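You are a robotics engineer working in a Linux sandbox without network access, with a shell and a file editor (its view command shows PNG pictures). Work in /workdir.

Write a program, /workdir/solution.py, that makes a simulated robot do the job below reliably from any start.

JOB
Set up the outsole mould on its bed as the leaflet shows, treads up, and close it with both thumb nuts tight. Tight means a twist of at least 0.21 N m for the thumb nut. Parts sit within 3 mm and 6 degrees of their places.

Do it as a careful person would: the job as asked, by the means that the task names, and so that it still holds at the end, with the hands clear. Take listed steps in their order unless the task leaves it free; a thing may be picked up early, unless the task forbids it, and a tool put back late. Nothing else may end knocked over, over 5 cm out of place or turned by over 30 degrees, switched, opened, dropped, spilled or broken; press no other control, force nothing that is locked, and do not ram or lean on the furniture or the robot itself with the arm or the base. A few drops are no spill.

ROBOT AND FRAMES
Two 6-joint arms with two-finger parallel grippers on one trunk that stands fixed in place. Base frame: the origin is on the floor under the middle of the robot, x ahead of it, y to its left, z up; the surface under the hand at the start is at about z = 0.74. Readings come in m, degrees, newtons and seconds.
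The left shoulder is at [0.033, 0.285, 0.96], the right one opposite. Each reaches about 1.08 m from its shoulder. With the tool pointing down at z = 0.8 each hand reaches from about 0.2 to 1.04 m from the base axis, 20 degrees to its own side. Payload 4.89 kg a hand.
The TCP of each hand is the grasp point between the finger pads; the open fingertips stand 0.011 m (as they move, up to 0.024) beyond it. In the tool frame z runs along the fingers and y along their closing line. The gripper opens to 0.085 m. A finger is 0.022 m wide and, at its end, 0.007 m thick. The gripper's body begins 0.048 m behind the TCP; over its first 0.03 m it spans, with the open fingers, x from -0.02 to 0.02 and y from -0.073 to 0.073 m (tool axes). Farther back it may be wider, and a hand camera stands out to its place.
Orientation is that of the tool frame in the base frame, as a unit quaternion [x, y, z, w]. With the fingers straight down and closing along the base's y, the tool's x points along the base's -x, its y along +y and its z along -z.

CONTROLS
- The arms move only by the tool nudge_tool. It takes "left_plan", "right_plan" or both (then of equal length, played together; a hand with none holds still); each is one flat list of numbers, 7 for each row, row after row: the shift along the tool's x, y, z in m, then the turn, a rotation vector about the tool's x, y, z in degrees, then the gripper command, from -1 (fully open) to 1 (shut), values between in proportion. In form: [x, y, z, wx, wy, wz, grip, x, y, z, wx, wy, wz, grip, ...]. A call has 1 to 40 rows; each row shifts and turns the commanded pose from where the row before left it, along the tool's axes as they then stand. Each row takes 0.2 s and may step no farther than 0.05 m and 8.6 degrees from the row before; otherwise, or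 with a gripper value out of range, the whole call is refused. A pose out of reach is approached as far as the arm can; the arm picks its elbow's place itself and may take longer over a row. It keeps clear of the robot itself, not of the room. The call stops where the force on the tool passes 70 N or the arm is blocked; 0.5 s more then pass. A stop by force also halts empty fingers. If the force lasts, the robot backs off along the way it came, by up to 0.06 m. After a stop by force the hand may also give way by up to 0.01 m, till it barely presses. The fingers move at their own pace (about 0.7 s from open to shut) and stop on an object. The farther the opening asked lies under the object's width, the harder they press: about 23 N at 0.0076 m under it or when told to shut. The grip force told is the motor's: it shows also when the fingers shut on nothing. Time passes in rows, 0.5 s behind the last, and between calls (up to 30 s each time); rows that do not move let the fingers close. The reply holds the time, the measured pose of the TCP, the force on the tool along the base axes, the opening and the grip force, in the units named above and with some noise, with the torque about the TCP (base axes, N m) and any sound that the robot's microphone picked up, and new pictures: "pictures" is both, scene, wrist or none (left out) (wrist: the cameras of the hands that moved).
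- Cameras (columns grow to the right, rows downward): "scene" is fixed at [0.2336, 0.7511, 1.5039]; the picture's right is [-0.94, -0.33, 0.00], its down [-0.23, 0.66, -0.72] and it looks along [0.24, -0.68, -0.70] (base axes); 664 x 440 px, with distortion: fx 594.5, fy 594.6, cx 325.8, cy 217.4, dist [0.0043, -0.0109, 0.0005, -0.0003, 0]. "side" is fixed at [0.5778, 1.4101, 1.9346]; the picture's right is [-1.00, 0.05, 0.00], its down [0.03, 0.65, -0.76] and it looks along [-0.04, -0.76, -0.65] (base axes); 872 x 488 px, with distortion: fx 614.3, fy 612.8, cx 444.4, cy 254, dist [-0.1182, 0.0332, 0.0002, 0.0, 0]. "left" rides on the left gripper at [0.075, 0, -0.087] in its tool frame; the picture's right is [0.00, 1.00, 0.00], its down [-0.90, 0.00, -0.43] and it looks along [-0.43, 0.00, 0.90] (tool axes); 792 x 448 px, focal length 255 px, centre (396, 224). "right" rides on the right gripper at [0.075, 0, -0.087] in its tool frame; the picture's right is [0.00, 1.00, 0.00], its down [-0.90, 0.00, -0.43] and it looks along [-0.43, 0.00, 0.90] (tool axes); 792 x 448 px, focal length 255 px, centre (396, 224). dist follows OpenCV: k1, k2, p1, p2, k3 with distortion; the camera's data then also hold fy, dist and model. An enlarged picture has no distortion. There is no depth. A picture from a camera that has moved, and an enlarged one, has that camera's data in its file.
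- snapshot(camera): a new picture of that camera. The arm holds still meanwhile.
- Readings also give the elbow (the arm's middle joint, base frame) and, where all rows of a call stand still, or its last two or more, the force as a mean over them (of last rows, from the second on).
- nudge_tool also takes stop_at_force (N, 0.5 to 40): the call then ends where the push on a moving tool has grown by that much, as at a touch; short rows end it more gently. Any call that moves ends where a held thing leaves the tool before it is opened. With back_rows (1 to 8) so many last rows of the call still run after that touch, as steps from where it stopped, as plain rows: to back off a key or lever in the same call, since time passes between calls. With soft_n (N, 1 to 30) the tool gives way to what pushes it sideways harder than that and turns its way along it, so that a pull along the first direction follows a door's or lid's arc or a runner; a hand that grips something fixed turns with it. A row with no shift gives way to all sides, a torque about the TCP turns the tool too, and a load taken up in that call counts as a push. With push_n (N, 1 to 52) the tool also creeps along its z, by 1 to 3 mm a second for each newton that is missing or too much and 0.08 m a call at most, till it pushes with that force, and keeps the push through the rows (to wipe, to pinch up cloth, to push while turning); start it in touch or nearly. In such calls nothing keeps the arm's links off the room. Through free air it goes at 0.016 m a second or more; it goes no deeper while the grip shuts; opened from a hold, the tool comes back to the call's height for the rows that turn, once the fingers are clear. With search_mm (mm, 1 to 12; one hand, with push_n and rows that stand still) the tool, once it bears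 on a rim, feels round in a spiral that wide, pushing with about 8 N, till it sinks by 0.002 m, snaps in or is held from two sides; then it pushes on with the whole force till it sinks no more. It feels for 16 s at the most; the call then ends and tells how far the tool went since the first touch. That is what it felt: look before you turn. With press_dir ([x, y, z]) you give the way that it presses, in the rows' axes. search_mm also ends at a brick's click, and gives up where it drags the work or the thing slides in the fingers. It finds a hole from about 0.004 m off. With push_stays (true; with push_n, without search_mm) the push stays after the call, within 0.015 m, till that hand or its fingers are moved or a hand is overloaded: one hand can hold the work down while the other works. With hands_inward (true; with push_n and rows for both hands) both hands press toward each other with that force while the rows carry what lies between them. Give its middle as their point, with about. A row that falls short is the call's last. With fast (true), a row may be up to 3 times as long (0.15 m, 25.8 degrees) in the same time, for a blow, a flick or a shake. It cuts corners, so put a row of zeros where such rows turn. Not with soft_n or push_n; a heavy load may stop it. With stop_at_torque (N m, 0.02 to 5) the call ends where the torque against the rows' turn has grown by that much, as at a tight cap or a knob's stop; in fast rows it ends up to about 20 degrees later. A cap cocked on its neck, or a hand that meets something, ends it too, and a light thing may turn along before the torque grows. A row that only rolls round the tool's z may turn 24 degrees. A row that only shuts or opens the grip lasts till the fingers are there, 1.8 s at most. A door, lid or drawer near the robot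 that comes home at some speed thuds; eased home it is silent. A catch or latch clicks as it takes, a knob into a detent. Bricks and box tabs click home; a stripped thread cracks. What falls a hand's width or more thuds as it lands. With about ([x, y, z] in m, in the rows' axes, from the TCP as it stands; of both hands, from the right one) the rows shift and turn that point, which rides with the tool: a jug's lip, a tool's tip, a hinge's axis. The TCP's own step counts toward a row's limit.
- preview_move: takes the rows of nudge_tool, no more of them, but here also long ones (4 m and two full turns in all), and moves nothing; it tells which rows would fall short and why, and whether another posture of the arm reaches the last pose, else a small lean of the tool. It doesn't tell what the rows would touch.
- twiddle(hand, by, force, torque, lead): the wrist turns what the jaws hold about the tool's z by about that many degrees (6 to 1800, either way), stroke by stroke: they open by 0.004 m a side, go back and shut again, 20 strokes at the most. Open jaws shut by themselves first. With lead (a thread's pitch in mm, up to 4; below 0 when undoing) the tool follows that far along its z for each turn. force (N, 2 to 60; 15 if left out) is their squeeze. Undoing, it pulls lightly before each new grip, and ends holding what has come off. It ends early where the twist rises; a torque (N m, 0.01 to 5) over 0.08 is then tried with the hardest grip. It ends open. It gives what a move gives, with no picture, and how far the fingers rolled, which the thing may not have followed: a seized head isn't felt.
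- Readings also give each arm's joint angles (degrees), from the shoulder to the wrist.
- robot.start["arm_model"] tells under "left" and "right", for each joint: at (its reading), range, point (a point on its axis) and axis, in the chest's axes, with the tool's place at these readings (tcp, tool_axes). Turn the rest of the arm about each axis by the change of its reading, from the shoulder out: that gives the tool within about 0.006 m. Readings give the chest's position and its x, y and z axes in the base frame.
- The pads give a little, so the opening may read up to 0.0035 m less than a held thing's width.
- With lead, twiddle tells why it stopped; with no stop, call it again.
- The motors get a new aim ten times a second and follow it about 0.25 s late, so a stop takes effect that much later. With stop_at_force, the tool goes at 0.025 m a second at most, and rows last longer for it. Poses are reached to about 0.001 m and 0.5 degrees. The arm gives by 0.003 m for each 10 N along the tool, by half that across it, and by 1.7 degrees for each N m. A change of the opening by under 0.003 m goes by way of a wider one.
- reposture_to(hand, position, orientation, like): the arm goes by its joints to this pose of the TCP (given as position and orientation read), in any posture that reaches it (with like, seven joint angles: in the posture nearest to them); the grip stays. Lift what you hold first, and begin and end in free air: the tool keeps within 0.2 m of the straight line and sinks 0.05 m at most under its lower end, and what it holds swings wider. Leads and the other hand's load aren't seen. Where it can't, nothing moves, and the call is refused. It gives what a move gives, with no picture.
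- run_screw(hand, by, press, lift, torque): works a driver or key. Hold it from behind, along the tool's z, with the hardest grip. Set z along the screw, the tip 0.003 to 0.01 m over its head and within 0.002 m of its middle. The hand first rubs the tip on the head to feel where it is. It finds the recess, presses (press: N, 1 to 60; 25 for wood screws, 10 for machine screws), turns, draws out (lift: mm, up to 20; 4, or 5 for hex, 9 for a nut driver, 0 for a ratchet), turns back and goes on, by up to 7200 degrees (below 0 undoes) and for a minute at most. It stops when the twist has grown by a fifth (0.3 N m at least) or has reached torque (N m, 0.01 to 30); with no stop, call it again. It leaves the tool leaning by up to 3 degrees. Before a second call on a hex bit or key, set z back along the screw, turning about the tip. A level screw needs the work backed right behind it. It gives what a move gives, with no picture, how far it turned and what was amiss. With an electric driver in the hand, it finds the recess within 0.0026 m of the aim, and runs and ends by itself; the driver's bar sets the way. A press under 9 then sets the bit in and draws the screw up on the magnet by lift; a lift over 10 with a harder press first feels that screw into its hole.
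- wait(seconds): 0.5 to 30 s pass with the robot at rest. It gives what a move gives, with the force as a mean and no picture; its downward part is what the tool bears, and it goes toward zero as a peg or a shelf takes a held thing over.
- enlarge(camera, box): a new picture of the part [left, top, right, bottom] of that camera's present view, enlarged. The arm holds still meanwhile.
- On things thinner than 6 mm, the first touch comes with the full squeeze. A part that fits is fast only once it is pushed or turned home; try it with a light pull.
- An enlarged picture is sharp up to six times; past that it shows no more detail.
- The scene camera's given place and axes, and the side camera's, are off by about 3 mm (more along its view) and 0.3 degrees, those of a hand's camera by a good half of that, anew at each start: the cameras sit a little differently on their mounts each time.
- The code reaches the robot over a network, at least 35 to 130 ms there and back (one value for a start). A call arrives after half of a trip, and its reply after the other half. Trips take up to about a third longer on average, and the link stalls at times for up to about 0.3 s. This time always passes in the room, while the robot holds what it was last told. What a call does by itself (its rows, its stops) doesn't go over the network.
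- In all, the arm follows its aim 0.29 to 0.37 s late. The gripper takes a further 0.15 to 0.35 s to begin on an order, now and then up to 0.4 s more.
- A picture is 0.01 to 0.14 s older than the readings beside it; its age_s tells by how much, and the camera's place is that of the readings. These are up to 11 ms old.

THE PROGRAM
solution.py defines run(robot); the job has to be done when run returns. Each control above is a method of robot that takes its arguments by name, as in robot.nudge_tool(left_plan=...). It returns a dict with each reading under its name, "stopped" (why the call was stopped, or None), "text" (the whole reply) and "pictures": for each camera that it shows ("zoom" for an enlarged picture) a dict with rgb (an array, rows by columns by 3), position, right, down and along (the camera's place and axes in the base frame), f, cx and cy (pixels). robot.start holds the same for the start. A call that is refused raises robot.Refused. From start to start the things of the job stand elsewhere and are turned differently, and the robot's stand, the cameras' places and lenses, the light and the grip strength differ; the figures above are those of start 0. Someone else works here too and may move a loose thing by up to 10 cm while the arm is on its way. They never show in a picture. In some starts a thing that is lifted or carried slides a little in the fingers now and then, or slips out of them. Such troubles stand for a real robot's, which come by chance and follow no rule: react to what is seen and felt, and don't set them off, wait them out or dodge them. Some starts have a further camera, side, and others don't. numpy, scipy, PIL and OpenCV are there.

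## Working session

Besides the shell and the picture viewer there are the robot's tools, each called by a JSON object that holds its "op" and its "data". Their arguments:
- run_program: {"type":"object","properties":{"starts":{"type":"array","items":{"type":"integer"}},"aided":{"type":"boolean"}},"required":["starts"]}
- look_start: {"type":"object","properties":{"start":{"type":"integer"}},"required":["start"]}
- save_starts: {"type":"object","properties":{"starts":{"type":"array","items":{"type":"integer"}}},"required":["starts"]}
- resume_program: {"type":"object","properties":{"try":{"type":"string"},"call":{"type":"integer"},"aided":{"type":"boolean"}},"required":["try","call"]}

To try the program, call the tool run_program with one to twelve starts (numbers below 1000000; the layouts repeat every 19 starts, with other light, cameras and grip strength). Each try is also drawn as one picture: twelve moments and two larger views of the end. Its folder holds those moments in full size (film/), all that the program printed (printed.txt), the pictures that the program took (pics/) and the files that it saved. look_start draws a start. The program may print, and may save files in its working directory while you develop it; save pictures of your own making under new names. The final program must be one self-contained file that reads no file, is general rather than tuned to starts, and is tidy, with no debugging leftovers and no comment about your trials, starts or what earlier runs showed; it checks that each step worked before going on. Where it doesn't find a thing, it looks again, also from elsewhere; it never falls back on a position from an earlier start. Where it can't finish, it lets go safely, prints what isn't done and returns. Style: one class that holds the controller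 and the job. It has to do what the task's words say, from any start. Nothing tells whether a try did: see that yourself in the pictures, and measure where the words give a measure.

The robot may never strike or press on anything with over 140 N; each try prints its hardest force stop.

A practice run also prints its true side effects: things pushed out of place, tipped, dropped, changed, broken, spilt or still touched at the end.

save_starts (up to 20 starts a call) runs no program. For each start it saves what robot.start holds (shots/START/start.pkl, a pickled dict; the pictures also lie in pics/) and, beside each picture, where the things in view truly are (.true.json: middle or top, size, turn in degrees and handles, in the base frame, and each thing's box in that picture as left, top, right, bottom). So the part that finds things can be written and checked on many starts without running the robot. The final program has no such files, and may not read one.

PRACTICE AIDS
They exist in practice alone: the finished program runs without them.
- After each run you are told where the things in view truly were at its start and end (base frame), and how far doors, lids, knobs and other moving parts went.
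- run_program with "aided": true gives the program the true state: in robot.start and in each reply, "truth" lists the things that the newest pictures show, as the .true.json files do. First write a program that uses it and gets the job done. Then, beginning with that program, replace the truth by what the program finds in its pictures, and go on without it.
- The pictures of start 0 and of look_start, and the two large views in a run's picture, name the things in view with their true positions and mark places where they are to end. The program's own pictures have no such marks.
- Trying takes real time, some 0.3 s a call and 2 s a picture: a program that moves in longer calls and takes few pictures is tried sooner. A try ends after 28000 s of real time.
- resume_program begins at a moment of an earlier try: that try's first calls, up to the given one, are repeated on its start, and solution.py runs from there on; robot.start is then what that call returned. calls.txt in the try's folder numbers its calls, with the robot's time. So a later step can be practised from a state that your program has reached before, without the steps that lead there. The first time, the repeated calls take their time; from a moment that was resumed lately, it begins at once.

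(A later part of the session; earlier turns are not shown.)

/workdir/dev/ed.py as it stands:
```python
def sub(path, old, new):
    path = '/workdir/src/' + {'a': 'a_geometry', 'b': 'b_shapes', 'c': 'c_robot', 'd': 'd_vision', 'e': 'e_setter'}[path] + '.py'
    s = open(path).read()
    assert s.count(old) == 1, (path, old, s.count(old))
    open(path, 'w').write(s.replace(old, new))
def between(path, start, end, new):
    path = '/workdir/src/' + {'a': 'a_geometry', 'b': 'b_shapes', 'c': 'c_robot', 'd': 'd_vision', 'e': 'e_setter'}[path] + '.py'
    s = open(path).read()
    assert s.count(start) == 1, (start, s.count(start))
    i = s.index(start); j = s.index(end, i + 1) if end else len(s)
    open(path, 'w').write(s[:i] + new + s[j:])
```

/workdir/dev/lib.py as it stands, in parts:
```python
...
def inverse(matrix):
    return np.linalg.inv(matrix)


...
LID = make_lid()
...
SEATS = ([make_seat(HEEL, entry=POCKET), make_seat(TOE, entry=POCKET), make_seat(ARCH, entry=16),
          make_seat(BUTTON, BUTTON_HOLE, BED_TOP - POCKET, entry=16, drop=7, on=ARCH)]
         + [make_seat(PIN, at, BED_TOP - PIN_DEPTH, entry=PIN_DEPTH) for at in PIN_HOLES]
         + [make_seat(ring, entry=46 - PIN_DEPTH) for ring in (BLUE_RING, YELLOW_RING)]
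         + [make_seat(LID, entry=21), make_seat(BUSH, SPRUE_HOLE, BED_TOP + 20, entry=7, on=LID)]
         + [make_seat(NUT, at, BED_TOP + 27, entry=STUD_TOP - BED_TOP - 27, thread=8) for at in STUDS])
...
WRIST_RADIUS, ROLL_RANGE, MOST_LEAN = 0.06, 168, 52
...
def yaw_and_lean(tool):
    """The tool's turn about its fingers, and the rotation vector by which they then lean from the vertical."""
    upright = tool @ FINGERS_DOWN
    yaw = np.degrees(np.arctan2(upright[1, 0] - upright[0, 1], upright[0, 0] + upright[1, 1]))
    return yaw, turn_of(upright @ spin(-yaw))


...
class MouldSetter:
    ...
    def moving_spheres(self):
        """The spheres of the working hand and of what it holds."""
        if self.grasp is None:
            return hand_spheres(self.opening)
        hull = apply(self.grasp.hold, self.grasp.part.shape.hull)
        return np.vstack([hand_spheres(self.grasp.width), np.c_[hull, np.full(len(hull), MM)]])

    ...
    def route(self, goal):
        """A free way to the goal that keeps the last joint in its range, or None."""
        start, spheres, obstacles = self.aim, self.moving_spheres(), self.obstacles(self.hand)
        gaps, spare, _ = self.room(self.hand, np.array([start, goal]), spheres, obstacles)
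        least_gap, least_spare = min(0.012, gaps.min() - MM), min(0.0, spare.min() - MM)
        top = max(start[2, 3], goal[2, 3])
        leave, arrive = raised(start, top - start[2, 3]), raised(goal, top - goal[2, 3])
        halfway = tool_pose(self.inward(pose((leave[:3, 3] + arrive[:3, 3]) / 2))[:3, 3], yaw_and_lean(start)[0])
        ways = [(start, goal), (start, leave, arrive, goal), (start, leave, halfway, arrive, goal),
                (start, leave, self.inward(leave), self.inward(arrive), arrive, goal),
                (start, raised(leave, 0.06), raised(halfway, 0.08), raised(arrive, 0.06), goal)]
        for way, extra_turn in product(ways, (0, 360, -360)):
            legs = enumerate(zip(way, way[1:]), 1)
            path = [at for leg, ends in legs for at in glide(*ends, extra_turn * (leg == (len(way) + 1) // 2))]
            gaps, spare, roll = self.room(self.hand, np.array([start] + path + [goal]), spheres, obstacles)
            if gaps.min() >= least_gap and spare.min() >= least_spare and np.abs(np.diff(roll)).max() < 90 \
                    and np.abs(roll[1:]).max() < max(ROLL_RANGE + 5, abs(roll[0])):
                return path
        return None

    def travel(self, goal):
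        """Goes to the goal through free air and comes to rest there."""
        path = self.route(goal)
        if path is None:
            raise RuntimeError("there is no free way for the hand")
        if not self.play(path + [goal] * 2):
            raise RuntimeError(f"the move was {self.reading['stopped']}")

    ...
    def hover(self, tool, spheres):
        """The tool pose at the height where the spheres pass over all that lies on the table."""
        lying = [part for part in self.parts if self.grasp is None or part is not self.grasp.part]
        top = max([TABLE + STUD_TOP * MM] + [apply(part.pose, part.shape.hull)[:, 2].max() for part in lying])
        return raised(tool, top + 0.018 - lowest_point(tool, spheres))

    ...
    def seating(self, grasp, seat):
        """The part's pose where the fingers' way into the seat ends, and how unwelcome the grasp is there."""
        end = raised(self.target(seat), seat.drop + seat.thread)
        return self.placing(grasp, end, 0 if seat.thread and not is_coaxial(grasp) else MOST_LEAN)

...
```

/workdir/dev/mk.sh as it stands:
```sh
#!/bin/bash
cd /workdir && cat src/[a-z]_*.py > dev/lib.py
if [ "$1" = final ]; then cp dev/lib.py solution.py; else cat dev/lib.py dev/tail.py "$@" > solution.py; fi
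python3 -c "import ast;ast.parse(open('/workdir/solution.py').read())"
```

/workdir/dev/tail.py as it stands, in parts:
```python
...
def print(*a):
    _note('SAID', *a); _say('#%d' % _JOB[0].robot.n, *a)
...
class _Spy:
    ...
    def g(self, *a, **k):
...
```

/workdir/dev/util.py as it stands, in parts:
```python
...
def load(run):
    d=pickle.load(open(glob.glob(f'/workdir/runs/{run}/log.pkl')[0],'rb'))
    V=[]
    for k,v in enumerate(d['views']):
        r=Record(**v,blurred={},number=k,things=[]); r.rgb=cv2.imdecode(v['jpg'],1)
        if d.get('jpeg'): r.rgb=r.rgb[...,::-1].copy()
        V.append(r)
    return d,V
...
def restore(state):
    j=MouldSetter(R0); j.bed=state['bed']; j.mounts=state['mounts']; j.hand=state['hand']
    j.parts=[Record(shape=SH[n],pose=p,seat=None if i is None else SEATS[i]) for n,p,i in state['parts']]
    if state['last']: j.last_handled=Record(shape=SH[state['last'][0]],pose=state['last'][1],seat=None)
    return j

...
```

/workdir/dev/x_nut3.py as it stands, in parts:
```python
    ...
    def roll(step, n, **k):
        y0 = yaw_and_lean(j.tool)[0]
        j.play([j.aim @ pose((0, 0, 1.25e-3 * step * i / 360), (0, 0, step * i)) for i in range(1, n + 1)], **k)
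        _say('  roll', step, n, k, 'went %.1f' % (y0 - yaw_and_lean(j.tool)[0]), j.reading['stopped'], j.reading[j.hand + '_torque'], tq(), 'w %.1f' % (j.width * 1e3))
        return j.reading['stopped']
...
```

```bash
cd /workdir; show(){ grep -v "joints allow" runs/$1/log.txt | grep -B$3 -m1 "SAID.*$2" | cut -c1-250; echo; }; show 017_start138 "does not go down" 24; cat dev/t28.py
```

```text
      = direct_plan {part=guide pin<[ 638.9 -322.1  740. ] [-0. -0. -0.]> hand=right width=0.0119 hold=<[-0.   0.  48.5] [-0.  0. -0.]> cost=1.2124} 
      set_in {part=guide pin<[ 638.9 -322.1  740. ] [-0. -0. -0.]> hand=right width=0.0119 hold=<[-0.   0.  48.5] [-0.  0. -0.]> cost=1.2124} guide pin<[-78. -47.  13.] [0. 0. 0.]>
       pick {part=guide pin<[ 638.9 -322.1  740. ] [-0. -0. -0.]> hand=right width=0.0119 hold=<[-0.   0.  48.5] [-0.  0. -0.]> cost=1.2124}
        reach {part=guide pin<[ 638.9 -322.1  740. ] [-0. -0. -0.]> hand=right width=0.0119 hold=<[-0.   0.  48.5] [-0.  0. -0.]> cost=1.2124}
         #234 t=555 nudge r 8  -> <[ 639.1 -322.   847.5] [-0.   0.1 -0.1]> w=28.2 g=0 F=[0.21, -0.16, -0.18] T=[-0.01, 0.02, -0.03] 
         #235 view87
         #236 t=560 nudge r 16 {'stop_at_force': 4} -> <[ 639.4 -321.5  788.4] [-0.   0.1 -0. ]> w=28.2 g=0 F=[0.12, 0.08, -0.1] T=[-0.02, 0.01, 0.01] 
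        SEEN guide pin 0.88 <[ 638.6 -321.9  740. ] [-0.  0. -0.]>
        #237 t=562 nudge r 2  -> <[ 639.4 -321.5  788.5] [-0.   0.1 -0.1]> w=12.1 g=43 F=[0.02, 0.15, 0.07] T=[0.01, -0.01, -0.02] 
        #238 t=565 nudge r 11  -> <[ 639.5 -321.7  872.3] [-0.   0.1 -0.1]> w=12.1 g=43 F=[-0.32, 0.02, -0.12] T=[0.01, 0.01, 0.0] 
        check_hold
         #239 view88
        HOLD guide pin [0.93 0.93] [-0.06  0.47 -0.09] [0.03 0.26 0.  ]
        = check_hold 0.0006 
       put f 0.0120 8
        #240 t=570 nudge r 13  -> <[572.4  27.2 870.6] [-0.   0.1 -0.1]> w=12.1 g=43 F=[0.1, 0.19, -0.44] T=[0.01, 0.0, 0.02] 
        #241 t=573 nudge r 14 {'stop_at_force': 4} -> <[573.5  27.6 826.2] [-0.   0.3 -0.3]> w=12.1 g=43 F=[0.06, -0.11, -0.43] T=[0.0, 0.0, -0.01] 
        check_hold
         #242 view89
        HOLD guide pin [0.84 0.84] [ 0.09  0.04 -0.05] [0.03 0.25 0.  ]
        = check_hold 0.0001 
        #243 t=576 nudge r 6 {'stop_at_force': 4} -> <[572.8  27.4 817. ] [ 0.  -0.2 -0.7]> w=12.1 g=43 F=[0.33, -0.03, -0.04] T=[0.0, -0.02, -0.03] 
        #244 t=578 nudge r 15 {'stop_at_force': 8} -> <[573.3  27.5 816.7] [ 0.  -0.1 -0.7]> w=12.1 g=43 F=[0.7, 1.0, -0.4] T=[0.01, 0.0, -0.02] stopped in row 5 (right hand): the force on the tool changed by as much as was asked; the commanded pose 
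        #245 t=596 nudge r 2 {'push_n': 10, 'search_mm': 4} -> <[573.7  27.4 812.4] [ 0.7  0.2 -0.6]> w=12.1 g=43 F=[-0.08, 0.81, 7.28] T=[0.04, 0.09, -0.03] 
   SAID Looking again: the guide pin does not go down into its place.

from util import *
import sys,re
for run in sys.argv[1:]:
    d=pickle.load(open(f'/workdir/runs/{run}/log.pkl','rb')); V=d['views']
    L=open(f'/workdir/runs/{run}/log.txt').read().split('\n')
    print(run); out={1:[],-1:[]}
    for i,l in enumerate(L):
        m=re.search(r'#(\d+) t=(\d+) twidd (.) .*?<\[ *([-\d.]+) +([-\d.]+) +([-\d.]+) *\]',l)
        if not m: continue
        n=int(m[1]); p=np.array([float(m[k]) for k in (4,5,6)])/1e3
        def tr(vs):
            for v in vs:
                if v['truth']:
                    T=v['truth'][0]; T=T['things'] if isinstance(T,dict) else T
                    c=[t for t in T if t['name']=='thumb nut' and np.linalg.norm(np.array(t['centre'][:2])-p[:2])<0.01]
                    if c: return c[0]
        a=tr([v for v in V if v['call']<n][::-1]); b=tr([v for v in V if v['call']>n])
        r=re.search(r'rolled: ([-\d.]+).*strokes: (\d+)',L[i+1])
        why=l.split(']')[-1].strip()
        out[1 if (inverse(d['bed'])@pose(p))[0,3]>0 else -1].append('%s%d/%s:%s%s'%(m[3],float(r[1]),r[2],'%d'%((a['yaw']-b['yaw']+20)%360-20) if a and b else '?','!' if 'asked' in why else '('+why+')' if why else ''))
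    for k in out: print('  ',' '.join(out[k]))
```

```bash
cd /workdir; grep -v "joints allow" runs/017_start138/log.txt | grep -A400 "#245 t=" | grep -v "nudge.*w=8[45]\|view[0-9]*$" | head -40 | cut -c1-220; cd dev; PYTHONPATH=.:$PYTHONPATH python3 t28.py 017_start{127,130,133,134,135,136,137,138}
```

```text
        #245 t=596 nudge r 2 {'push_n': 10, 'search_mm': 4} -> <[573.7  27.4 812.4] [ 0.7  0.2 -0.6]> w=12.1 g=43 F=[-0.08, 0.81, 7.28] T=[0.04, 0.09, -0.03] 
   SAID Looking again: the guide pin does not go down into its place.
   let_go
    #246 t=599 nudge r 9  -> <[573.1  26.8 869.3] [ 0.2  0.2 -0.6]> w=12.1 g=43 F=[0.23, -0.26, -0.54] T=[0.02, 0.02, 0.01] 
    #247 t=602 nudge r 13  -> <[ 634.3 -322.5  870.3] [-0.8  0.1 -0.8]> w=12.1 g=43 F=[-0.01, -0.23, -0.32] T=[0.02, -0.02, 0.0] 
    #248 t=607 nudge r 26 {'stop_at_force': 3} -> <[ 635.6 -323.   799.5] [-0.8  0.1 -1. ]> w=12.1 g=43 F=[1.1, 1.1, 0.8] T=[0.0, -0.03, -0.03] stopped in row 18 (right hand): the force on the tool changed by as much as 
    release
     #249 t=609 nudge r 2  -> <[ 635.1 -323.4  799.5] [-0.8  0.1 -0.9]> w=22.3 g=0 F=[0.21, 0.05, 0.01] T=[-0.01, 0.02, -0.01] 
     #250 t=611 nudge r 8  -> <[ 634.7 -323.4  847.9] [-0.8  0.1 -0.9]> w=22.3 g=0 F=[-0.25, 0.14, 0.08] T=[0.02, -0.03, 0.03] 
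   survey
    hunt guide pin [view90, view91, view92 ...16] [ 0.25 -0.63  0.99  0.48]
    = hunt None (28.4s)
     PART blue side ring<[607.2 233.1 740. ] [ 0.   0.  92.2]>
     PART yellow side ring<[384.7 292.5 740. ] [  0.    0.  -66.2]>
     PART thumb nut<[ 546.9 -331.5  740. ] [-0. -0.  0.]>
     PART sprue bush<[ 725.7 -343.1  740. ] [ 0. -0. -0.]>
     PART thumb nut<[ 512.5 -181.1  740. ] [-0. -0.  0.]>
     PART lid<[833.6 262.  740. ] [ 0.  -0.  46.3]>
     PART guide pin<[ 689.6 -208.2  740. ] [ 0. -0. -0.]>
     PART guide pin<[ 633.7 -323.   739.8] [-0.2  0.2 20. ]>
   = survey None (29.5s)
   assemble
    fill guide pin<[-78. -47.  13.] [0. 0. 0.]>
     fetch [guide pin<[ 689.6 -208.2  740. ] [ 0. -0. -0.]>, guide pin<[ 633.7 -323.   739.8] [-0.2  0.2 20. ]>] guide pin<[-78. -47.  13.] [0. 0. 0.]>
      direct_plan [guide pin<[ 689.6 -208.2  740. ] [ 0. -0. -0.]>, guide pin<[ 633.7 -323.   739.8] [-0.2  0.2 20. ]>] guide pin<[-78. -47.  13.] [0. 0. 0.]>
      = direct_plan {part=guide pin<[ 633.7 -323.   739.8] [-0.2  0.2 20. ]> hand=right width=0.0119 hold=<[ 0.1  0.  48.5] [-30.   -0.    0.1]> cost=1.2984} 
      set_in {part=guide pin<[ 633.7 -323.   739.8] [-0.2  0.2 20. ]> hand=right width=0.0119 hold=<[ 0.1  0.  48.5] [-30.   -0.    0.1]> cost=1.2984} guide pin<[-78. -47.  13.] [0. 0. 0.]>
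       pick {part=guide pin<[ 633.7 -323.   739.8] [-0.2  0.2 20. ]> hand=right width=0.0119 hold=<[ 0.1  0.  48.5] [-30.   -0.    0.1]> cost=1.2984}
        reach {part=guide pin<[ 633.7 -323.   739.8] [-0.2  0.2 20. ]> hand=right width=0.0119 hold=<[ 0.1  0.  48.5] [-30.   -0.    0.1]> cost=1.2984}
         #297 t=728 nudge r 7  -> <[ 634.7 -323.3  847.5] [-10.   -0.5   0. ]> w=27.8 g=0 F=[0.06, 0.36, -0.02] T=[0.01, 0.0, -0.02] 
         #299 t=733 nudge r 16 {'stop_at_force': 4} -> <[ 634.4 -323.2  788.6] [-10.   -0.5   0. ]> w=27.8 g=0 F=[-0.14, 0.2, 0.01] T=[-0.02, -0.01, -0.01] 
        SEEN guide pin 0.94 <[ 633.5 -322.8  739.8] [-0.2  0.2 20. ]>
        #300 t=735 nudge r 2  -> <[ 634.4 -323.1  788.7] [-10.   -0.5   0. ]> w=12.1 g=43 F=[-0.02, -0.04, 0.11] T=[-0.02, -0.02, -0.03] 
        #301 t=739 nudge r 12  -> <[ 634.7 -323.   872.3] [-10.   -0.5   0. ]> w=12.1 g=43 F=[0.08, 0.16, -0.33] T=[0.01, 0.01, -0.01] 
        check_hold
        HOLD guide pin [0.85 0.9 ] [ 0.29 -0.23 -0.03] [-0.    0.31 -0.  ]
        = check_hold 0.0004 
       put f 0.0120 8
        #303 t=743 nudge r 13  -> <[574.4  28.4 872. ] [-0.2  0.2 -0.3]> w=12.1 g=42 F=[0.05, 0.56, -0.73] T=[0.02, -0.03, 0.0] 
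        #304 t=746 nudge r 14 {'stop_at_force': 4} -> <[573.8  27.7 826.2] [-0.2 -0.2 -0.7]> w=12.1 g=43 F=[0.07, -0.09, -0.35] T=[0.02, -0.02, 0.01] 
017_start127
   r1050/7:328 r870/6:150 r251/4:297!
   r1050/7:333 r870/6:149 r226/4:262!
017_start130
   r1040/7:319 r962/7:241 r176/4:211!
   r1060/7:-19 r986/7:260 r79/3:145!
017_start133
   r1050/7:333 r856/6:136 r195/4:261!
   r1040/7:322 r913/7:193 r234/4:263!
017_start134
   r1050/7:323 r978/7:252 r133/4:173!
   r1050/7:332 l870/6:150 l256/4:288!
017_start135
   r1050/7:324 r870/6:144 r253/4:317!
   r1050/7:331 r688/5:323 r408/5:66!
017_start136
   r1050/7:329 r834/6:110 r291/5:-18!
   l1050/7:329 r809/6:90 r255/4:300!
017_start137
   r1050/7:329 r849/6:124 r720/6:322 r90/2:0
   r1050/7:329 l781/6:64 l720/6:-14 l90/2:1
017_start138
   r1050/7:328 r716/6:-5 r377/5:37!
   r1050/7:328 r820/6:100 r311/5:1!
```

```bash
cd /workdir; grep -v "joints allow" runs/017_start137/log.txt | grep -A12 "stands_twist" | cut -c1-260 | head -24; cd dev; cat > t41.py <<'E'
from util import *
d=pickle.load(open('/workdir/runs/017_start137/log.pkl','rb'))
st=[s for s in d['states'] if s['call']<244 and s['step']=='fill'][-1]
j=restore(st); v=d['views'][82]
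j.hand='left'; j.aim=v['tool']; lid=[p for p in j.parts if p.shape is LID][0]
j.grasp=Record(part=lid,hand='left',width=0.02,hold=v['held'][1]); j.opening=0
seat=[s for s in SEATS if s.shape is LID][0]
goal,c=j.seating(j.grasp,seat); g=j.hover(goal@inverse(j.grasp.hold),j.moving_spheres())
print(c,g[:3,3],yaw_and_lean(g),yaw_and_lean(j.aim))
room=j.room
def r(hand,tools,sp,ob):
    a=room(hand,tools,sp,ob); print(len(tools),'gap %.1f@%d spare %.1f@%d roll %.0f..%.0f'%(a[0].min()*1e3,a[0].argmin(),a[1].min()*1e3,a[1].argmin(),a[2].min(),a[2].max())); return a
j.room=r
print(j.route(g) is not None)
E
PYTHONPATH=.:$PYTHONPATH python3 t41.py
```

```text
      stands_twist
       #411 t=1235 nudge r 2  -> <[ 770.  -117.7  822.8] [15.2 -0.1 -0.1]> w=30.0 g=22 F=[0.36, 2.52, 0.04] T=[0.01, -0.03, 0.02] 
       #412 t=1240 nudge r 20 {'stop_at_torque': 0.3} -> <[ 770.  -117.8  822.6] [-24.8   0.1  -0. ]> w=30.0 g=22 F=[-2.3, 3.3, 1.9] T=[-0.01, 0.04, 0.06] 
      = stands_twist False 
      twist 720 torque=0.4000 force=60
       #413 t=1302 twidd r 0 {'by': 720.0, 'lead': 1.25, 'torque': 0.4, 'force': 60} -> <[ 770.2 -117.6  821.9] [-24.2  -0.6   0.7]> w=45.0 g=0 F=[0.08, -0.12, 0.02] T=[0.03, 0.04, 0.0] 
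          TEXT ['fingers rolled: 720.0', 'strokes: 6']
       release
        #414 t=1304 nudge r 2  -> <[ 770.2 -117.6  821.9] [-24.2  -0.6   0.7]> w=55.2 g=0 F=[0.05, -0.24, 0.06] T=[0.02, -0.01, 0.04] 
        #415 t=1306 nudge r 7  -> <[ 770.2 -117.5  856.8] [-24.2  -0.6   0.7]> w=55.2 g=0 F=[-0.26, -0.02, 0.03] T=[0.0, 0.01, 0.03] 
      = twist 0.0000 
      confirm thumb nut<[ 769.6 -117.7  792.5] [ -0.   0. -90.]> thumb nut<[118.   0.  52.] [0. 0. 0.]>
       #416 t=1309 nudge r 7  -> <[828.6 -80.3 914.3] [-24.1  -0.3   0.2]> w=85.2 g=0 F=[0.02, 0.33, 0.27] T=[0.0, -0.02, -0.01] 
       #417 view138
       #418 t=1312 nudge r 7  -> <[ 781.  -189.2  911.2] [-24.2   0.2  -0.5]> w=85.2 g=0 F=[0.04, -0.04, -0.03] T=[0.02, 0.0, 0.0] 
       #419 view139
--
      stands_twist
       #424 t=1328 nudge l 2  -> <[769.4 118.5 820.9] [-14.9   0.1   0.1]> w=29.7 g=22 F=[0.2, -0.05, 0.19] T=[0.01, 0.03, 0.0] 
       #425 t=1333 nudge l 20 {'stop_at_torque': 0.3} -> <[769.6 118.9 820.8] [-55.    0.3   0.1]> w=29.7 g=22 F=[-4.1, 0.9, 2.8] T=[0.03, 0.02, 0.02] 
      = stands_twist False 
      twist 720 torque=0.4000 force=60
       #426 t=1396 twidd l 0 {'by': 720.0, 'lead': 1.25, 'torque': 0.4, 'force': 60} -> <[769.5 118.9 819.5] [-54.3   0.7   0.6]> w=45.2 g=0 F=[-0.12, -0.02, -0.09] T=[0.02, -0.01, -0.01] 
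          TEXT ['fingers rolled: 720.0', 'strokes: 6']
1.1795654041929073 [0.77 0.   0.86] (np.float64(-90.08680444976969), array([-14.97,  -0.11,   0.  ])) (np.float64(37.462716450448355), array([  9.11, -11.78,  -0.  ]))
2 gap 22.4@1 spare 5.6@0 roll -35..73
22 gap -1.0@8 spare 5.6@0 roll -35..73
35 gap -1.0@20 spare 5.6@0 roll -173..179
67 gap -1.0@15 spare 5.6@0 roll -179..174
23 gap -1.0@9 spare 5.4@1 roll -35..73
36 gap -1.0@21 spare 5.4@1 roll -173..179
68 gap -1.0@16 spare 5.4@1 roll -179..174
32 gap 10.1@16 spare 5.4@1 roll -46..73
45 gap 9.9@31 spare 5.4@1 roll -175..177
77 gap -1.0@58 spare 5.4@1 roll -174..178
33 gap 9.6@20 spare 5.4@1 roll -39..73
46 gap 16.3@38 spare 5.4@1 roll -176..176
78 gap -1.0@26 spare 5.4@1 roll -175..177
39 gap 22.4@37 spare -5.1@4 roll -46..73
52 gap 22.4@50 spare -5.1@4 roll -175..177
84 gap 22.4@82 spare -5.1@4 roll -174..178
False
```

```bash
cd /workdir; grep -v "joints allow" runs/017_start137/log.txt | grep -A6 "stands_twist$" | grep "nudge\|twidd\|= stands" | tail -8 | cut -c1-300; cd dev; cat > e51.py <<'E'
from ed import *
sub('e','''"""A free way to the goal that keeps the last joint in its range, or None."""''','''"""A free way to the goal that keeps the last joint in its range, or None. A narrow one is the last resort."""''')
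sub('e','''        for way, extra_turn in product(ways, (0, 360, -360)):
''','''        narrow = None
        for way, extra_turn in product(ways, (0, 360, -360)):
''')
between('e','''            if gaps.min() >= least_gap and spare.min()''','''    def travel''','''            if spare.min() >= least_spare and np.abs(np.diff(roll)).max() < 90 \\
                    and np.abs(roll[1:]).max() < max(ROLL_RANGE + 5, abs(roll[0])):
                if gaps.min() >= least_gap:
                    return path
                if gaps.min() >= 0.007 and narrow is None:
                    narrow = path
        return narrow

''')
E
PYTHONPATH=.:$PYTHONPATH python3 e51.py && ./mk.sh dev/x_flip.py && PYTHONPATH=.:$PYTHONPATH python3 t41.py | tail -1
```

```text
       #437 t=1423 nudge r 2  -> <[ 769.3 -117.9  821.8] [15.2  0.  -0.2]> w=29.9 g=22 F=[-0.27, 0.26, 0.01] T=[-0.16, -0.06, 0.01] 
       #438 t=1427 nudge r 20 {'stop_at_torque': 0.3} -> <[ 770.  -117.9  821.7] [-5.4  0.2 -0.2]> w=28.8 g=22 F=[0.4, -0.2, -0.4] T=[-0.02, 0.01, 0.0] stopped in row 13 (right hand): the torque grew by the amount asked
      = stands_twist True 
       #439 t=1436 twidd r 0 {'by': 90.0, 'lead': 1.25, 'torque': 0.4, 'force': 60} -> <[ 770.  -117.4  821.5] [-94.9  -0.1  -0.4]> w=44.2 g=0 F=[0.11, 0.19, 0.02] T=[-0.02, -0.03, 0.01] 
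       #450 t=1462 nudge l 2  -> <[769.7 118.4 822.1] [-15.1   0.1   0.1]> w=29.7 g=21 F=[-0.04, -0.34, 0.26] T=[-0.04, -0.05, -0.02] 
       #451 t=1464 nudge l 20 {'stop_at_torque': 0.3} -> <[769.3 118.7 822.1] [-27.9   0.1  -0. ]> w=29.1 g=22 F=[-0.6, 0.9, 0.1] T=[0.0, -0.05, -0.04] stopped in row 9 (left hand): the torque grew by the amount asked
      = stands_twist True 
       #452 t=1474 twidd l 0 {'by': 90.0, 'lead': 1.25, 'torque': 0.4, 'force': 60} -> <[770.2 118.4 822. ] [-117.6   -0.1   -0.1]> w=44.7 g=0 F=[0.23, 0.05, -0.08] T=[-0.03, -0.02, 0.02] 
True
```

{"op": "run_program", "data": {"starts": [139,141,143,145,128,131], "aided": true}}

```text
start 139: the program ran to its end; ended at 1840 s after 657 calls; force stops 0; side effects: none; picture: runs/018_start139/film.png
truly, at the start (base frame, m): heel tread insert middle [0.822, -0.475, 0.748], turned 84.0 degrees; arch tread insert middle [0.508, -0.23, 0.748], turned -88.0 degrees; toe tread insert middle [0.526, -0.128, 0.748], turned 134.0 degrees; size button middle [0.672, -0.21, 0.75], turned -97.0 degrees; guide pin middle [0.769, -0.039, 0.763], turned 7.0 degrees; guide pin middle [0.846, -0.125, 0.763], turned -42.0 degrees; guide pin middle [0.769, -0.009, 0.763], turned 9.0 degrees; guide pin middle [0.587, -0.305, 0.763], turned 145.0 degrees; side ring middle [0.5, 0.246, 0.75], turned -80.0 degrees; side ring middle [0.695, 0.317, 0.75], turned -108.0 degrees; mould lid middle [0.897, 0.322, 0.757], turned -110.0 degrees; sprue bush middle [0.782, -0.177, 0.749], turned -49.0 degrees; thumb nut middle [0.761, 0.107, 0.748], turned -178.0 degrees; thumb nut middle [0.636, -0.335, 0.748], turned 124.0 degrees; leaflet middle [0.979, -0.07, 0.873], turned -90.0 degrees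; trial outsole middle [0.965, -0.389, 0.744], turned -4.0 degrees
truly, at the end (base frame, m): heel tread insert middle [0.67, 0.056, 0.767], turned -90.0 degrees; arch tread insert middle [0.671, 0.001, 0.767], turned -90.0 degrees; toe tread insert middle [0.671, -0.055, 0.767], turned -90.0 degrees; size button middle [0.67, 0.001, 0.769], turned -81.0 degrees; guide pin middle [0.623, 0.078, 0.776], turned 7.0 degrees; guide pin middle [0.623, -0.078, 0.776], turned -28.0 degrees; guide pin middle [0.717, -0.078, 0.776], turned -65.0 degrees; guide pin middle [0.717, 0.078, 0.776], turned 175.0 degrees; side ring middle [0.639, 0.0, 0.775], turned -90.0 degrees; side ring middle [0.701, 0.0, 0.775], turned -90.0 degrees; mould lid middle [0.67, 0.0, 0.801], turned -90.0 degrees; sprue bush middle [0.671, 0.06, 0.795], turned -33.0 degrees; thumb nut middle [0.67, -0.118, 0.8], turned 131.0 degrees; thumb nut middle [0.67, 0.118, 0.8], turned 103.0 degrees; heel pod middle [0.595, 0.58, 0.747], turned -90.0 degrees; heel pod middle [0.6, 0.64, 0.747], turned -90.0 degrees
#118 Looking again: toppled on purpose.
#229 Looking again: toppled on purpose.
#343 Looking again: there is no useful way to grip the arch insert.
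#657 The mould is set up and closed.

start 141: the program ran to its end; ended at 2053 s after 765 calls; force stops 0; side effects: none; picture: runs/018_start141/film.png
truly, at the start (base frame, m): heel tread insert middle [0.415, -0.462, 0.748], turned 31.0 degrees; arch tread insert middle [0.703, -0.098, 0.748], turned 140.0 degrees; toe tread insert middle [0.644, -0.507, 0.748], turned 72.0 degrees; size button middle [0.469, -0.194, 0.75], turned -131.0 degrees; guide pin middle [0.463, -0.244, 0.763], turned -159.0 degrees; guide pin middle [0.445, 0.023, 0.763], turned -105.0 degrees; guide pin middle [0.56, -0.188, 0.763], turned -137.0 degrees; guide pin middle [0.561, -0.249, 0.763], turned 20.0 degrees; side ring middle [0.445, 0.18, 0.75], turned 2.0 degrees; side ring middle [0.658, 0.376, 0.75], turned -92.0 degrees; mould lid middle [0.807, 0.359, 0.757], turned 106.0 degrees; sprue bush middle [0.343, -0.071, 0.749], turned 54.0 degrees; thumb nut middle [0.415, -0.031, 0.748], turned -19.0 degrees; thumb nut middle [0.69, -0.278, 0.748], turned 90.0 degrees; trial outsole middle [0.865, -0.389, 0.744], turned -4.0 degrees; trial outsole middle [0.865, -0.489, 0.744], turned 5.0 degrees
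truly, at the end (base frame, m): heel tread insert middle [0.569, 0.056, 0.767], turned -90.0 degrees; arch tread insert middle [0.57, 0.001, 0.767], turned -90.0 degrees; toe tread insert middle [0.57, -0.055, 0.767], turned -90.0 degrees; size button middle [0.57, 0.001, 0.769], turned -134.0 degrees; guide pin middle [0.523, -0.078, 0.776], turned -129.0 degrees; guide pin middle [0.523, 0.078, 0.776], turned -135.0 degrees; guide pin middle [0.617, 0.078, 0.776], turned -122.0 degrees; guide pin middle [0.617, -0.078, 0.776], turned -11.0 degrees; side ring middle [0.539, 0.0, 0.775], turned -90.0 degrees; side ring middle [0.601, 0.0, 0.775], turned -90.0 degrees; mould lid middle [0.57, 0.0, 0.801], turned -90.0 degrees; sprue bush middle [0.569, 0.06, 0.795], turned 70.0 degrees; thumb nut middle [0.57, 0.118, 0.8], turned -11.0 degrees; thumb nut middle [0.57, -0.118, 0.8], turned 48.0 degrees; heel pod middle [0.495, 0.58, 0.747], turned -90.0 degrees; light module middle [0.565, 0.565, 0.747], turned -82.0 degrees
#118 Looking again: toppled on purpose.
#230 Looking again: toppled on purpose.
#288 Looking again: the arch insert does not go down into its place.
#356 Looking again: the arch insert is no longer where it was.
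#564 Looking again: the lid is not between the fingers.
#765 The mould is set up and closed.

start 143: the program ran to its end; ended at 1747 s after 673 calls; force stops 0; side effects: none; picture: runs/018_start143/film.png
truly, at the start (base frame, m): heel tread insert middle [0.749, 0.078, 0.748], turned 148.0 degrees; arch tread insert middle [0.399, -0.068, 0.748], turned -48.0 degrees; toe tread insert middle [0.721, -0.454, 0.748], turned 151.0 degrees; size button middle [0.544, -0.407, 0.75], turned -128.0 degrees; guide pin middle [0.643, 0.166, 0.763], turned -172.0 degrees; guide pin middle [0.496, -0.377, 0.763], turned 29.0 degrees; guide pin middle [0.482, -0.172, 0.763], turned 138.0 degrees; guide pin middle [0.742, -0.235, 0.763], turned 79.0 degrees; side ring middle [0.364, 0.19, 0.75], turned 130.0 degrees; side ring middle [0.558, 0.256, 0.75], turned -84.0 degrees; mould lid middle [0.792, 0.278, 0.757], turned -172.0 degrees; sprue bush middle [0.527, -0.303, 0.749], turned -174.0 degrees; thumb nut middle [0.53, -0.128, 0.748], turned 13.0 degrees; thumb nut middle [0.76, -0.282, 0.748], turned 62.0 degrees; leaflet middle [0.901, -0.062, 0.873], turned -90.0 degrees; trial outsole middle [0.916, -0.389, 0.744], turned -4.0 degrees
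truly, at the end (base frame, m): heel tread insert middle [0.62, 0.056, 0.767], turned -90.0 degrees; arch tread insert middle [0.621, 0.002, 0.767], turned -90.0 degrees; toe tread insert middle [0.62, -0.054, 0.767], turned -90.0 degrees; guide pin middle [0.573, 0.078, 0.776], turned 113.0 degrees; guide pin middle [0.573, -0.078, 0.776], turned 59.0 degrees; guide pin middle [0.667, 0.078, 0.776], turned 152.0 degrees; guide pin middle [0.667, -0.078, 0.776], turned 63.0 degrees; side ring middle [0.589, 0.0, 0.775], turned -90.0 degrees; side ring middle [0.651, 0.001, 0.775], turned -90.0 degrees; mould lid middle [0.62, -0.001, 0.801], turned -90.0 degrees; sprue bush middle [0.62, 0.059, 0.795], turned -144.0 degrees; thumb nut middle [0.62, -0.118, 0.8], turned 12.0 degrees; thumb nut middle [0.62, 0.118, 0.8], turned 35.0 degrees; heel pod middle [0.545, 0.58, 0.747], turned -90.0 degrees; heel pod middle [0.55, 0.64, 0.747], turned -90.0 degrees; light module middle [0.615, 0.565, 0.747], turned -82.0 degrees
#105 Looking again: toppled on purpose.
#216 Looking again: toppled on purpose.
#291 Looking again: the arch insert is no longer where it was.
#374 Looking again: the size button cannot be set down as it is held.
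#673 The mould is set up and closed.

start 145: the program ran to its end; ended at 1200 s after 587 calls; force stops 0; side effects: none; picture: runs/018_start145/film.png
truly, at the start (base frame, m): heel tread insert middle [0.75, -0.489, 0.748], turned 52.0 degrees; arch tread insert middle [0.469, -0.099, 0.748], turned -173.0 degrees; toe tread insert middle [0.788, -0.059, 0.748], turned 0.0 degrees; size button middle [0.432, -0.381, 0.75], turned -3.0 degrees; guide pin middle [0.643, -0.191, 0.763], turned 155.0 degrees; guide pin middle [0.817, -0.363, 0.763], turned -6.0 degrees; guide pin middle [0.604, -0.16, 0.763], turned 129.0 degrees; guide pin middle [0.529, -0.193, 0.763], turned -120.0 degrees; side ring middle [0.453, 0.267, 0.75], turned 84.0 degrees; side ring middle [0.59, 0.287, 0.75], turned 106.0 degrees; mould lid middle [0.891, 0.297, 0.757], turned 163.0 degrees; sprue bush middle [0.775, -0.172, 0.749], turned 141.0 degrees; thumb nut middle [0.772, 0.124, 0.748], turned -15.0 degrees; thumb nut middle [0.632, -0.379, 0.748], turned -166.0 degrees
truly, at the end (base frame, m): heel tread insert middle [0.669, 0.056, 0.767], turned -90.0 degrees; arch tread insert middle [0.671, 0.001, 0.767], turned -90.0 degrees; toe tread insert middle [0.67, -0.055, 0.767], turned -90.0 degrees; size button middle [0.671, 0.002, 0.769], turned 42.0 degrees; guide pin middle [0.686, -0.224, 0.746], turned 16.0 degrees; guide pin middle [0.717, -0.078, 0.776], turned -19.0 degrees; guide pin middle [0.623, 0.078, 0.776], turned 35.0 degrees; guide pin middle [0.717, 0.078, 0.776], turned -95.0 degrees; side ring middle [0.453, 0.267, 0.75], turned 84.0 degrees; side ring middle [0.59, 0.287, 0.75], turned 106.0 degrees; mould lid middle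 [0.891, 0.297, 0.757], turned 163.0 degrees; sprue bush middle [0.775, -0.172, 0.749], turned 141.0 degrees; thumb nut middle [0.772, 0.124, 0.748], turned -15.0 degrees; thumb nut middle [0.632, -0.379, 0.748], turned -166.0 degrees; heel pod middle [0.595, 0.58, 0.747], turned -90.0 degrees; heel pod middle [0.6, 0.64, 0.747], turned -90.0 degrees
#121 Looking again: the arch insert slipped out of the fingers.
#174 Looking again: the arch insert slipped out of the fingers.
#229 Looking again: the arch insert slipped out of the fingers.
#337 Looking again: the guide pin slipped out of the fingers.
#424 Looking again: the guide pin is not between the fingers.
#504 Looking again: the guide pin was not found.
#551 Looking again: there is no useful way to grip the guide pin.
#585 Stopping: there is no useful way to grip the guide pin.
#587 Not done: the guide pin is not in its place; the blue side ring is not in its place; the yellow side ring is not in its place; the lid is not in its place; the sprue bush is not in its place; the thumb nut is not in its place; the thumb nut is not in its place; the thumb nuts are not tight.

start 128: the program ran to its end; ended at 570 s after 259 calls; force stops 0; side effects: none; picture: runs/018_start128/film.png
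truly, at the start (base frame, m): heel tread insert middle [0.465, -0.105, 0.748], turned -105.0 degrees; arch tread insert middle [0.512, -0.371, 0.748], turned 125.0 degrees; toe tread insert middle [0.447, -0.492, 0.748], turned -171.0 degrees; size button middle [0.747, -0.125, 0.75], turned 13.0 degrees; guide pin middle [0.685, -0.203, 0.763], turned 91.0 degrees; guide pin middle [0.726, -0.386, 0.763], turned -15.0 degrees; guide pin middle [0.766, -0.429, 0.763], turned 14.0 degrees; guide pin middle [0.464, -0.173, 0.763], turned 60.0 degrees; side ring middle [0.462, 0.258, 0.75], turned 82.0 degrees; side ring middle [0.661, 0.255, 0.75], turned -84.0 degrees; mould lid middle [0.846, 0.321, 0.757], turned -122.0 degrees; sprue bush middle [0.644, -0.548, 0.749], turned 144.0 degrees; thumb nut middle [0.518, -0.256, 0.748], turned -77.0 degrees; thumb nut middle [0.605, -0.226, 0.748], turned 116.0 degrees; trial outsole middle [0.915, -0.439, 0.744], turned -4.0 degrees; trial outsole middle [0.915, -0.539, 0.744], turned 5.0 degrees
truly, at the end (base frame, m): heel tread insert middle [0.494, -0.091, 0.748], turned 180.0 degrees; arch tread insert middle [0.512, -0.371, 0.748], turned 125.0 degrees; toe tread insert middle [0.447, -0.492, 0.748], turned -171.0 degrees; size button middle [0.747, -0.125, 0.75], turned 13.0 degrees; guide pin middle [0.685, -0.203, 0.763], turned 91.0 degrees; guide pin middle [0.726, -0.386, 0.763], turned -15.0 degrees; guide pin middle [0.766, -0.429, 0.763], turned 14.0 degrees; guide pin middle [0.464, -0.173, 0.763], turned 60.0 degrees; side ring middle [0.462, 0.258, 0.75], turned 82.0 degrees; side ring middle [0.661, 0.255, 0.75], turned -84.0 degrees; mould lid middle [0.846, 0.321, 0.757], turned -122.0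 degrees; sprue bush middle [0.644, -0.548, 0.749], turned 144.0 degrees; thumb nut middle [0.518, -0.256, 0.748], turned -77.0 degrees; thumb nut middle [0.605, -0.226, 0.748], turned 116.0 degrees; heel pod middle [0.545, 0.53, 0.747], turned -90.0 degrees; heel pod middle [0.55, 0.59, 0.747], turned -90.0 degrees
#87 Looking again: toppled on purpose.
#139 Looking again: the heel insert cannot be set down as it is held.
#197 Looking again: the heel insert cannot be set down as it is held.
#253 Stopping: the heel insert cannot be set down as it is held.
#259 Not done: the heel insert is not in its place; the toe insert is not in its place; the arch insert is not in its place; the size button is not in its place; the guide pin is not in its place; the guide pin is not in its place; the guide pin is not in its place; the guide pin is not in its place; the blue side ring is not in its place; the yellow side ring is not in its place; the lid is not in its place; the sprue bush is not in its place; the thumb nut is not in its place; the thumb nut is not in its place; the thumb nuts are not tight.

start 131: the program ran to its end; ended at 1490 s after 554 calls; force stops 0; side effects: none; picture: runs/018_start131/film.png
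truly, at the start (base frame, m): heel tread insert middle [0.483, -0.239, 0.748], turned 16.0 degrees; arch tread insert middle [0.331, -0.272, 0.748], turned 5.0 degrees; toe tread insert middle [0.426, -0.427, 0.748], turned -52.0 degrees; size button middle [0.569, -0.359, 0.75], turned -64.0 degrees; guide pin middle [0.47, -0.072, 0.746], turned 107.0 degrees; guide pin middle [0.392, -0.025, 0.763], turned 58.0 degrees; guide pin middle [0.668, -0.224, 0.763], turned -140.0 degrees; guide pin middle [0.702, -0.544, 0.763], turned -20.0 degrees; side ring middle [0.383, 0.309, 0.75], turned 110.0 degrees; side ring middle [0.524, 0.228, 0.75], turned -94.0 degrees; mould lid middle [0.799, 0.271, 0.757], turned -128.0 degrees; sprue bush middle [0.696, -0.088, 0.749], turned -43.0 degrees; thumb nut middle [0.398, -0.119, 0.748], turned 163.0 degrees; thumb nut middle [0.655, -0.381, 0.748], turned -157.0 degrees; leaflet middle [0.853, -0.119, 0.873], turned -98.0 degrees; trial outsole middle [0.866, -0.439, 0.744], turned -4.0 degrees
truly, at the end (base frame, m): heel tread insert middle [0.57, 0.006, 0.767], turned -90.0 degrees; arch tread insert middle [0.57, -0.05, 0.767], turned -90.0 degrees; toe tread insert middle [0.571, -0.105, 0.767], turned -90.0 degrees; size button middle [0.569, -0.05, 0.769], turned -33.0 degrees; guide pin middle [0.524, -0.128, 0.776], turned 106.0 degrees; guide pin middle [0.617, 0.028, 0.776], turned 57.0 degrees; guide pin middle [0.618, -0.128, 0.776], turned -169.0 degrees; guide pin middle [0.523, 0.028, 0.776], turned 85.0 degrees; side ring middle [0.539, -0.05, 0.775], turned -90.0 degrees; side ring middle [0.601, -0.05, 0.775], turned -90.0 degrees; mould lid middle [0.571, -0.051, 0.801], turned -90.0 degrees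; sprue bush middle [0.571, 0.009, 0.795], turned -43.0 degrees; thumb nut middle [0.57, 0.068, 0.8], turned 172.0 degrees; thumb nut middle [0.57, -0.168, 0.8], turned 162.0 degrees; heel pod middle [0.495, 0.53, 0.747], turned -90.0 degrees; heel pod middle [0.5, 0.59, 0.747], turned -90.0 degrees
#148 Looking again: toppled on purpose.
#200 Looking again: the arch insert is not between the fingers.
#554 The mould is set up and closed.
```

```bash
cd /workdir; f(){ grep -v "joints allow" runs/$1/log.txt | grep "SAID\|DROP\|HOLD\|SITS\|SEEN\|PART\|= relay\|= direct\|= hunt\|move_aside\|stopped" ; }; f 018_start128 | grep -v "PART [^h]" | cut -c1-260 | head -40
```

```text
     PART heel insert<[ 465.1 -105.3  740. ] [  -0.    0. -105.]>
      SEEN heel insert 0.73 <[ 464.8 -106.1  740. ] [  -0.    -0.  -105.2]>
      HOLD heel insert [0.7  0.75] [0.49 1.3  0.3 ] [ 0.04 -0.47 -0.37]
      HOLD heel insert [0.8 0.8] [ 0.21  0.46 -0.1 ] [-0.04  2.56  0.08]
      #77 t=162 nudge l 9 {'stop_at_force': 3} -> <[486.4 -88.6 762.8] [ 0.4 -0.5 43.2]> w=56.6 g=30 F=[0.5, -0.6, 0.7] T=[-0.06, 0.01, -0.01] stopped in row 5 (left hand): the force on the tool changed by as much as was asked; the commanded pose now lies on t
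     DROP toppled heel insert
   SAID Looking again: toppled on purpose.
    = hunt None (34.4s)
     PART heel insert<[497.3 -87.9 755.1] [ 1.3 -0.8  1.2]>
      = relay_plan [{part=heel insert<[497.3 -87.9 755.1] [ 1.3 -0.8  1.2]> hand=right width=0.0566 hold=<[-6.9  0.   3.6] [ -0.  -43.8   0. ]> cost=6.1275}, <[460.  -90.1 766.1] [ 0. 90.  0.]>] 
      move_aside {part=heel insert<[497.3 -87.9 755.1] [ 1.3 -0.8  1.2]> hand=right width=0.0566 hold=<[-6.9  0.   3.6] [ -0.  -43.8   0. ]> cost=6.1275} <[460.  -90.1 766.1] [ 0. 90.  0.]>
        SEEN heel insert 0.84 <[496.9 -88.  755.1] [ 1.2 -0.8  1.2]>
        HOLD heel insert [0.67 0.92] [-2.59  0.59  2.72] [-0.17  5.88  0.24]
   SAID Looking again: the heel insert cannot be set down as it is held.
    #142 t=304 nudge r 23 {'stop_at_force': 3} -> <[493.5 -89.4 764.4] [ 1.2 -1.6 39.2]> w=57.0 g=30 F=[-0.2, -0.3, -1.1] T=[0.01, 0.03, 0.0] stopped in row 21 (right hand): the force on the tool changed by as much as was asked; the commanded pose now lies on 
    = hunt None (32.8s)
     PART heel insert<[497.6 -89.2 754.8] [ 1.2 -0.8  0.9]>
      = relay_plan [{part=heel insert<[497.6 -89.2 754.8] [ 1.2 -0.8  0.9]> hand=left width=0.0566 hold=<[-7.1  0.   3.8] [  0.  -44.1   0. ]> cost=6.6625}, <[460.  -90.1 766.1] [ 0. 90.  0.]>] 
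      move_aside {part=heel insert<[497.6 -89.2 754.8] [ 1.2 -0.8  0.9]> hand=left width=0.0566 hold=<[-7.1  0.   3.8] [  0.  -44.1   0. ]> cost=6.6625} <[460.  -90.1 766.1] [ 0. 90.  0.]>
        SEEN heel insert 0.95 <[497.2 -89.4 754.8] [ 1.1 -0.8  0.9]>
        HOLD heel insert [0.63 0.82] [-1.64  1.64  0.75] [-0.28 14.45  0.41]
   SAID Looking again: the heel insert cannot be set down as it is held.
    #200 t=435 nudge l 22 {'stop_at_force': 3} -> <[495.2 -89.2 767.5] [ 1.3 -1.3 30.6]> w=56.8 g=30 F=[0.3, -0.1, -0.4] T=[-0.01, 0.01, -0.03] stopped in row 20 (left hand): the force on the tool changed by as much as was asked; the commanded pose now lies on
    = hunt None (37.7s)
     PART heel insert<[496.  -89.4 755. ] [-0.4  0.4  0.4]>
      = relay_plan [{part=heel insert<[496.  -89.4 755. ] [-0.4  0.4  0.4]> hand=right width=0.0566 hold=<[-6.8 -0.   3.5] [ -0.  -44.6   0. ]> cost=7.1633}, <[460.  -90.1 766.1] [ 0. 90.  0.]>] 
      move_aside {part=heel insert<[496.  -89.4 755. ] [-0.4  0.4  0.4]> hand=right width=0.0566 hold=<[-6.8 -0.   3.5] [ -0.  -44.6   0. ]> cost=7.1633} <[460.  -90.1 766.1] [ 0. 90.  0.]>
        SEEN heel insert 0.83 <[495.6 -89.8 755. ] [-0.7  0.4  0.4]>
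        HOLD heel insert [0.75 0.92] [-1.8   0.    2.87] [ 0.11  7.43 -0.14]
  SAID Stopping: the heel insert cannot be set down as it is held.
   #256 t=562 nudge r 23 {'stop_at_force': 3} -> <[490.5 -90.2 765.5] [-0.7  0.7 38.1]> w=57.2 g=30 F=[0.0, -1.3, -0.2] T=[0.02, 0.04, 0.01] stopped in row 21 (right hand): the force on the tool changed by as much as was asked; the commanded pose now lies on t
  SAID Not done: the heel insert is not in its place; the toe insert is not in its place; the arch insert is not in its place; the size button is not in its place; the guide pin is not in its place; the guide pin is not in its place; the guide pin is not in it
```

```bash
cd /workdir; f(){ grep -v "joints allow" runs/$1/log.txt | grep "SAID\|DROP\|HOLD\|SITS\|SEEN\|PART\|= relay\|= direct\|= hunt\|move_aside\|stopped" ; }; f 018_start143 | grep "button\|SAID" | cut -c1-240 | tail -22; echo; f 018_start145 | grep "pin\|SAID" | cut -c1-240 | tail -26
```

```text
     PART size button<[ 543.8 -407.6  740. ] [-0. -0. -0.]>
   SAID Looking again: toppled on purpose.
     PART size button<[ 543.6 -407.4  740. ] [-0. -0. -0.]>
   SAID Looking again: toppled on purpose.
     PART size button<[ 543.7 -407.3  740. ] [-0.  0. -0.]>
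   SAID Looking again: the arch insert is no longer where it was.
     PART size button<[ 543.7 -407.4  740. ] [-0.  0. -0.]>
      = direct_plan {part=size button<[ 543.7 -407.4  740. ] [-0.  0. -0.]> hand=right width=0.0150 hold=<[-0.   0.  35.5] [-15.  -0.  -0.]> cost=3.7124} 
        SEEN size button 0.94 <[ 543.4 -407.3  740. ] [-0. -0.  0.]>
        HOLD size button [0.63 0.69] [-0.02  1.58  0.04] [0.   0.01 0.  ]
   SAID Looking again: the size button cannot be set down as it is held.
     PART size button<[ 543.5 -407.3  739.9] [-0.3  0.5 -0. ]>
      = direct_plan {part=size button<[ 543.5 -407.3  739.9] [-0.3  0.5 -0. ]> hand=right width=0.0150 hold=<[ 0.  -0.  35.5] [-45.   -0.    0.1]> cost=3.7793} 
        SEEN size button 0.94 <[ 543.6 -407.5  739.9] [-0.4  0.5 -0. ]>
        HOLD size button [0.93 0.94] [-0.12  0.22  0.01] [ 0.01 -0.02 -0.  ]
        HOLD size button [0.97 0.97] [0.08 0.06 0.04] [-0.   -0.06 -0.  ]
      SITS size button 0.56 [-0.31 -0.67  1.27] [ 0.15 -0.29 -0.  ]
     SITS size button 0.79 [ 1.1  -0.3   0.92] [ 0.48 -1.12 -0.  ]
  SAID The mould is set up and closed.

        SEEN guide pin 0.88 <[ 642.8 -190.2  740. ] [0. 0. 0.]>
        HOLD guide pin [0.9  0.94] [ 0.27  0.05 -0.02] [ 0.04  0.3  -0.  ]
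   SAID Looking again: the guide pin slipped out of the fingers.
     PART guide pin<[ 817.2 -362.3  740. ] [0. 0. 0.]>
     PART guide pin<[ 603.5 -159.6  740. ] [ 0. -0.  0.]>
     PART guide pin<[ 674.9 -195.3  745.4] [90.6 -2.4 27.9]>
      = direct_plan {part=guide pin<[ 817.2 -362.3  740. ] [0. 0. 0.]> hand=right width=0.0119 hold=<[ 0.   0.  48.5] [-15.  -0.   0.]> cost=0.9129} (2.1s)
        SEEN guide pin 0.87 <[ 817.4 -362.6  740. ] [0. 0. 0.]>
        HOLD guide pin [0.93 0.98] [ 0.47 -0.02  0.02] [0.04 0.32 0.  ]
        HOLD guide pin [0.91 0.95] [1.08 0.02 0.25] [-0.02  0.03  0.  ]
      SITS guide pin 0.76 [ 0.38  0.08 -0.12] [-0.14 -0.29 -0.  ]
      = direct_plan {part=guide pin<[ 603.5 -159.6  740. ] [ 0. -0.  0.]> hand=right width=0.0119 hold=<[-0.  -0.  48.5] [90.  0. -0.]> cost=2.6221} 
        SEEN guide pin 0.93 <[ 603.5 -160.2  740. ] [ 0. -0. -0.]>
        HOLD guide pin [0.69 0.72] [ 0.1   0.12 -0.01] [0.05 0.16 0.  ]
        HOLD guide pin [0.9  0.98] [0.58 0.09 0.09] [0.07 0.18 0.  ]
      SITS guide pin 0.79 [ 0.27  0.3  -0.47] [ 0.05 -0.23 -0.  ]
      = relay_plan [{part=guide pin<[ 674.9 -195.3  745.4] [90.6 -2.4 27.9]> hand=right width=0.0460 hold=<[-0.4 23.1 29.1] [  25.8 -113.   113. ]> cost=24.2498}, <[ 630.  -199.9  745.8] [90.  0.  0.]>] (3.3s)
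      move_aside {part=guide pin<[ 674.9 -195.3  745.4] [90.6 -2.4 27.9]> hand=right width=0.0460 hold=<[-0.4 23.1 29.1] [  25.8 -113.   113. ]> cost=24.2498} <[ 630.  -199.9  745.8] [90.  0.  0.]>
        SEEN guide pin 0.83 <[ 675.1 -195.4  745.4] [90.6 -2.7 27.6]>
   SAID Looking again: the guide pin is not between the fingers.
   SAID Looking again: the guide pin was not found.
     PART guide pin<[ 679.4 -201.3  745.7] [85.7 26.9 -3.1]>
   SAID Looking again: there is no useful way to grip the guide pin.
     PART guide pin<[ 679.2 -201.2  745.7] [85.3 27.9 -2. ]>
  SAID Stopping: there is no useful way to grip the guide pin.
  SAID Not done: the guide pin is not in its place; the blue side ring is not in its place; the yellow side ring is not in its place; the lid is not in its place; the sprue bush is not in its place; the thumb nut is not in its place; the th
```

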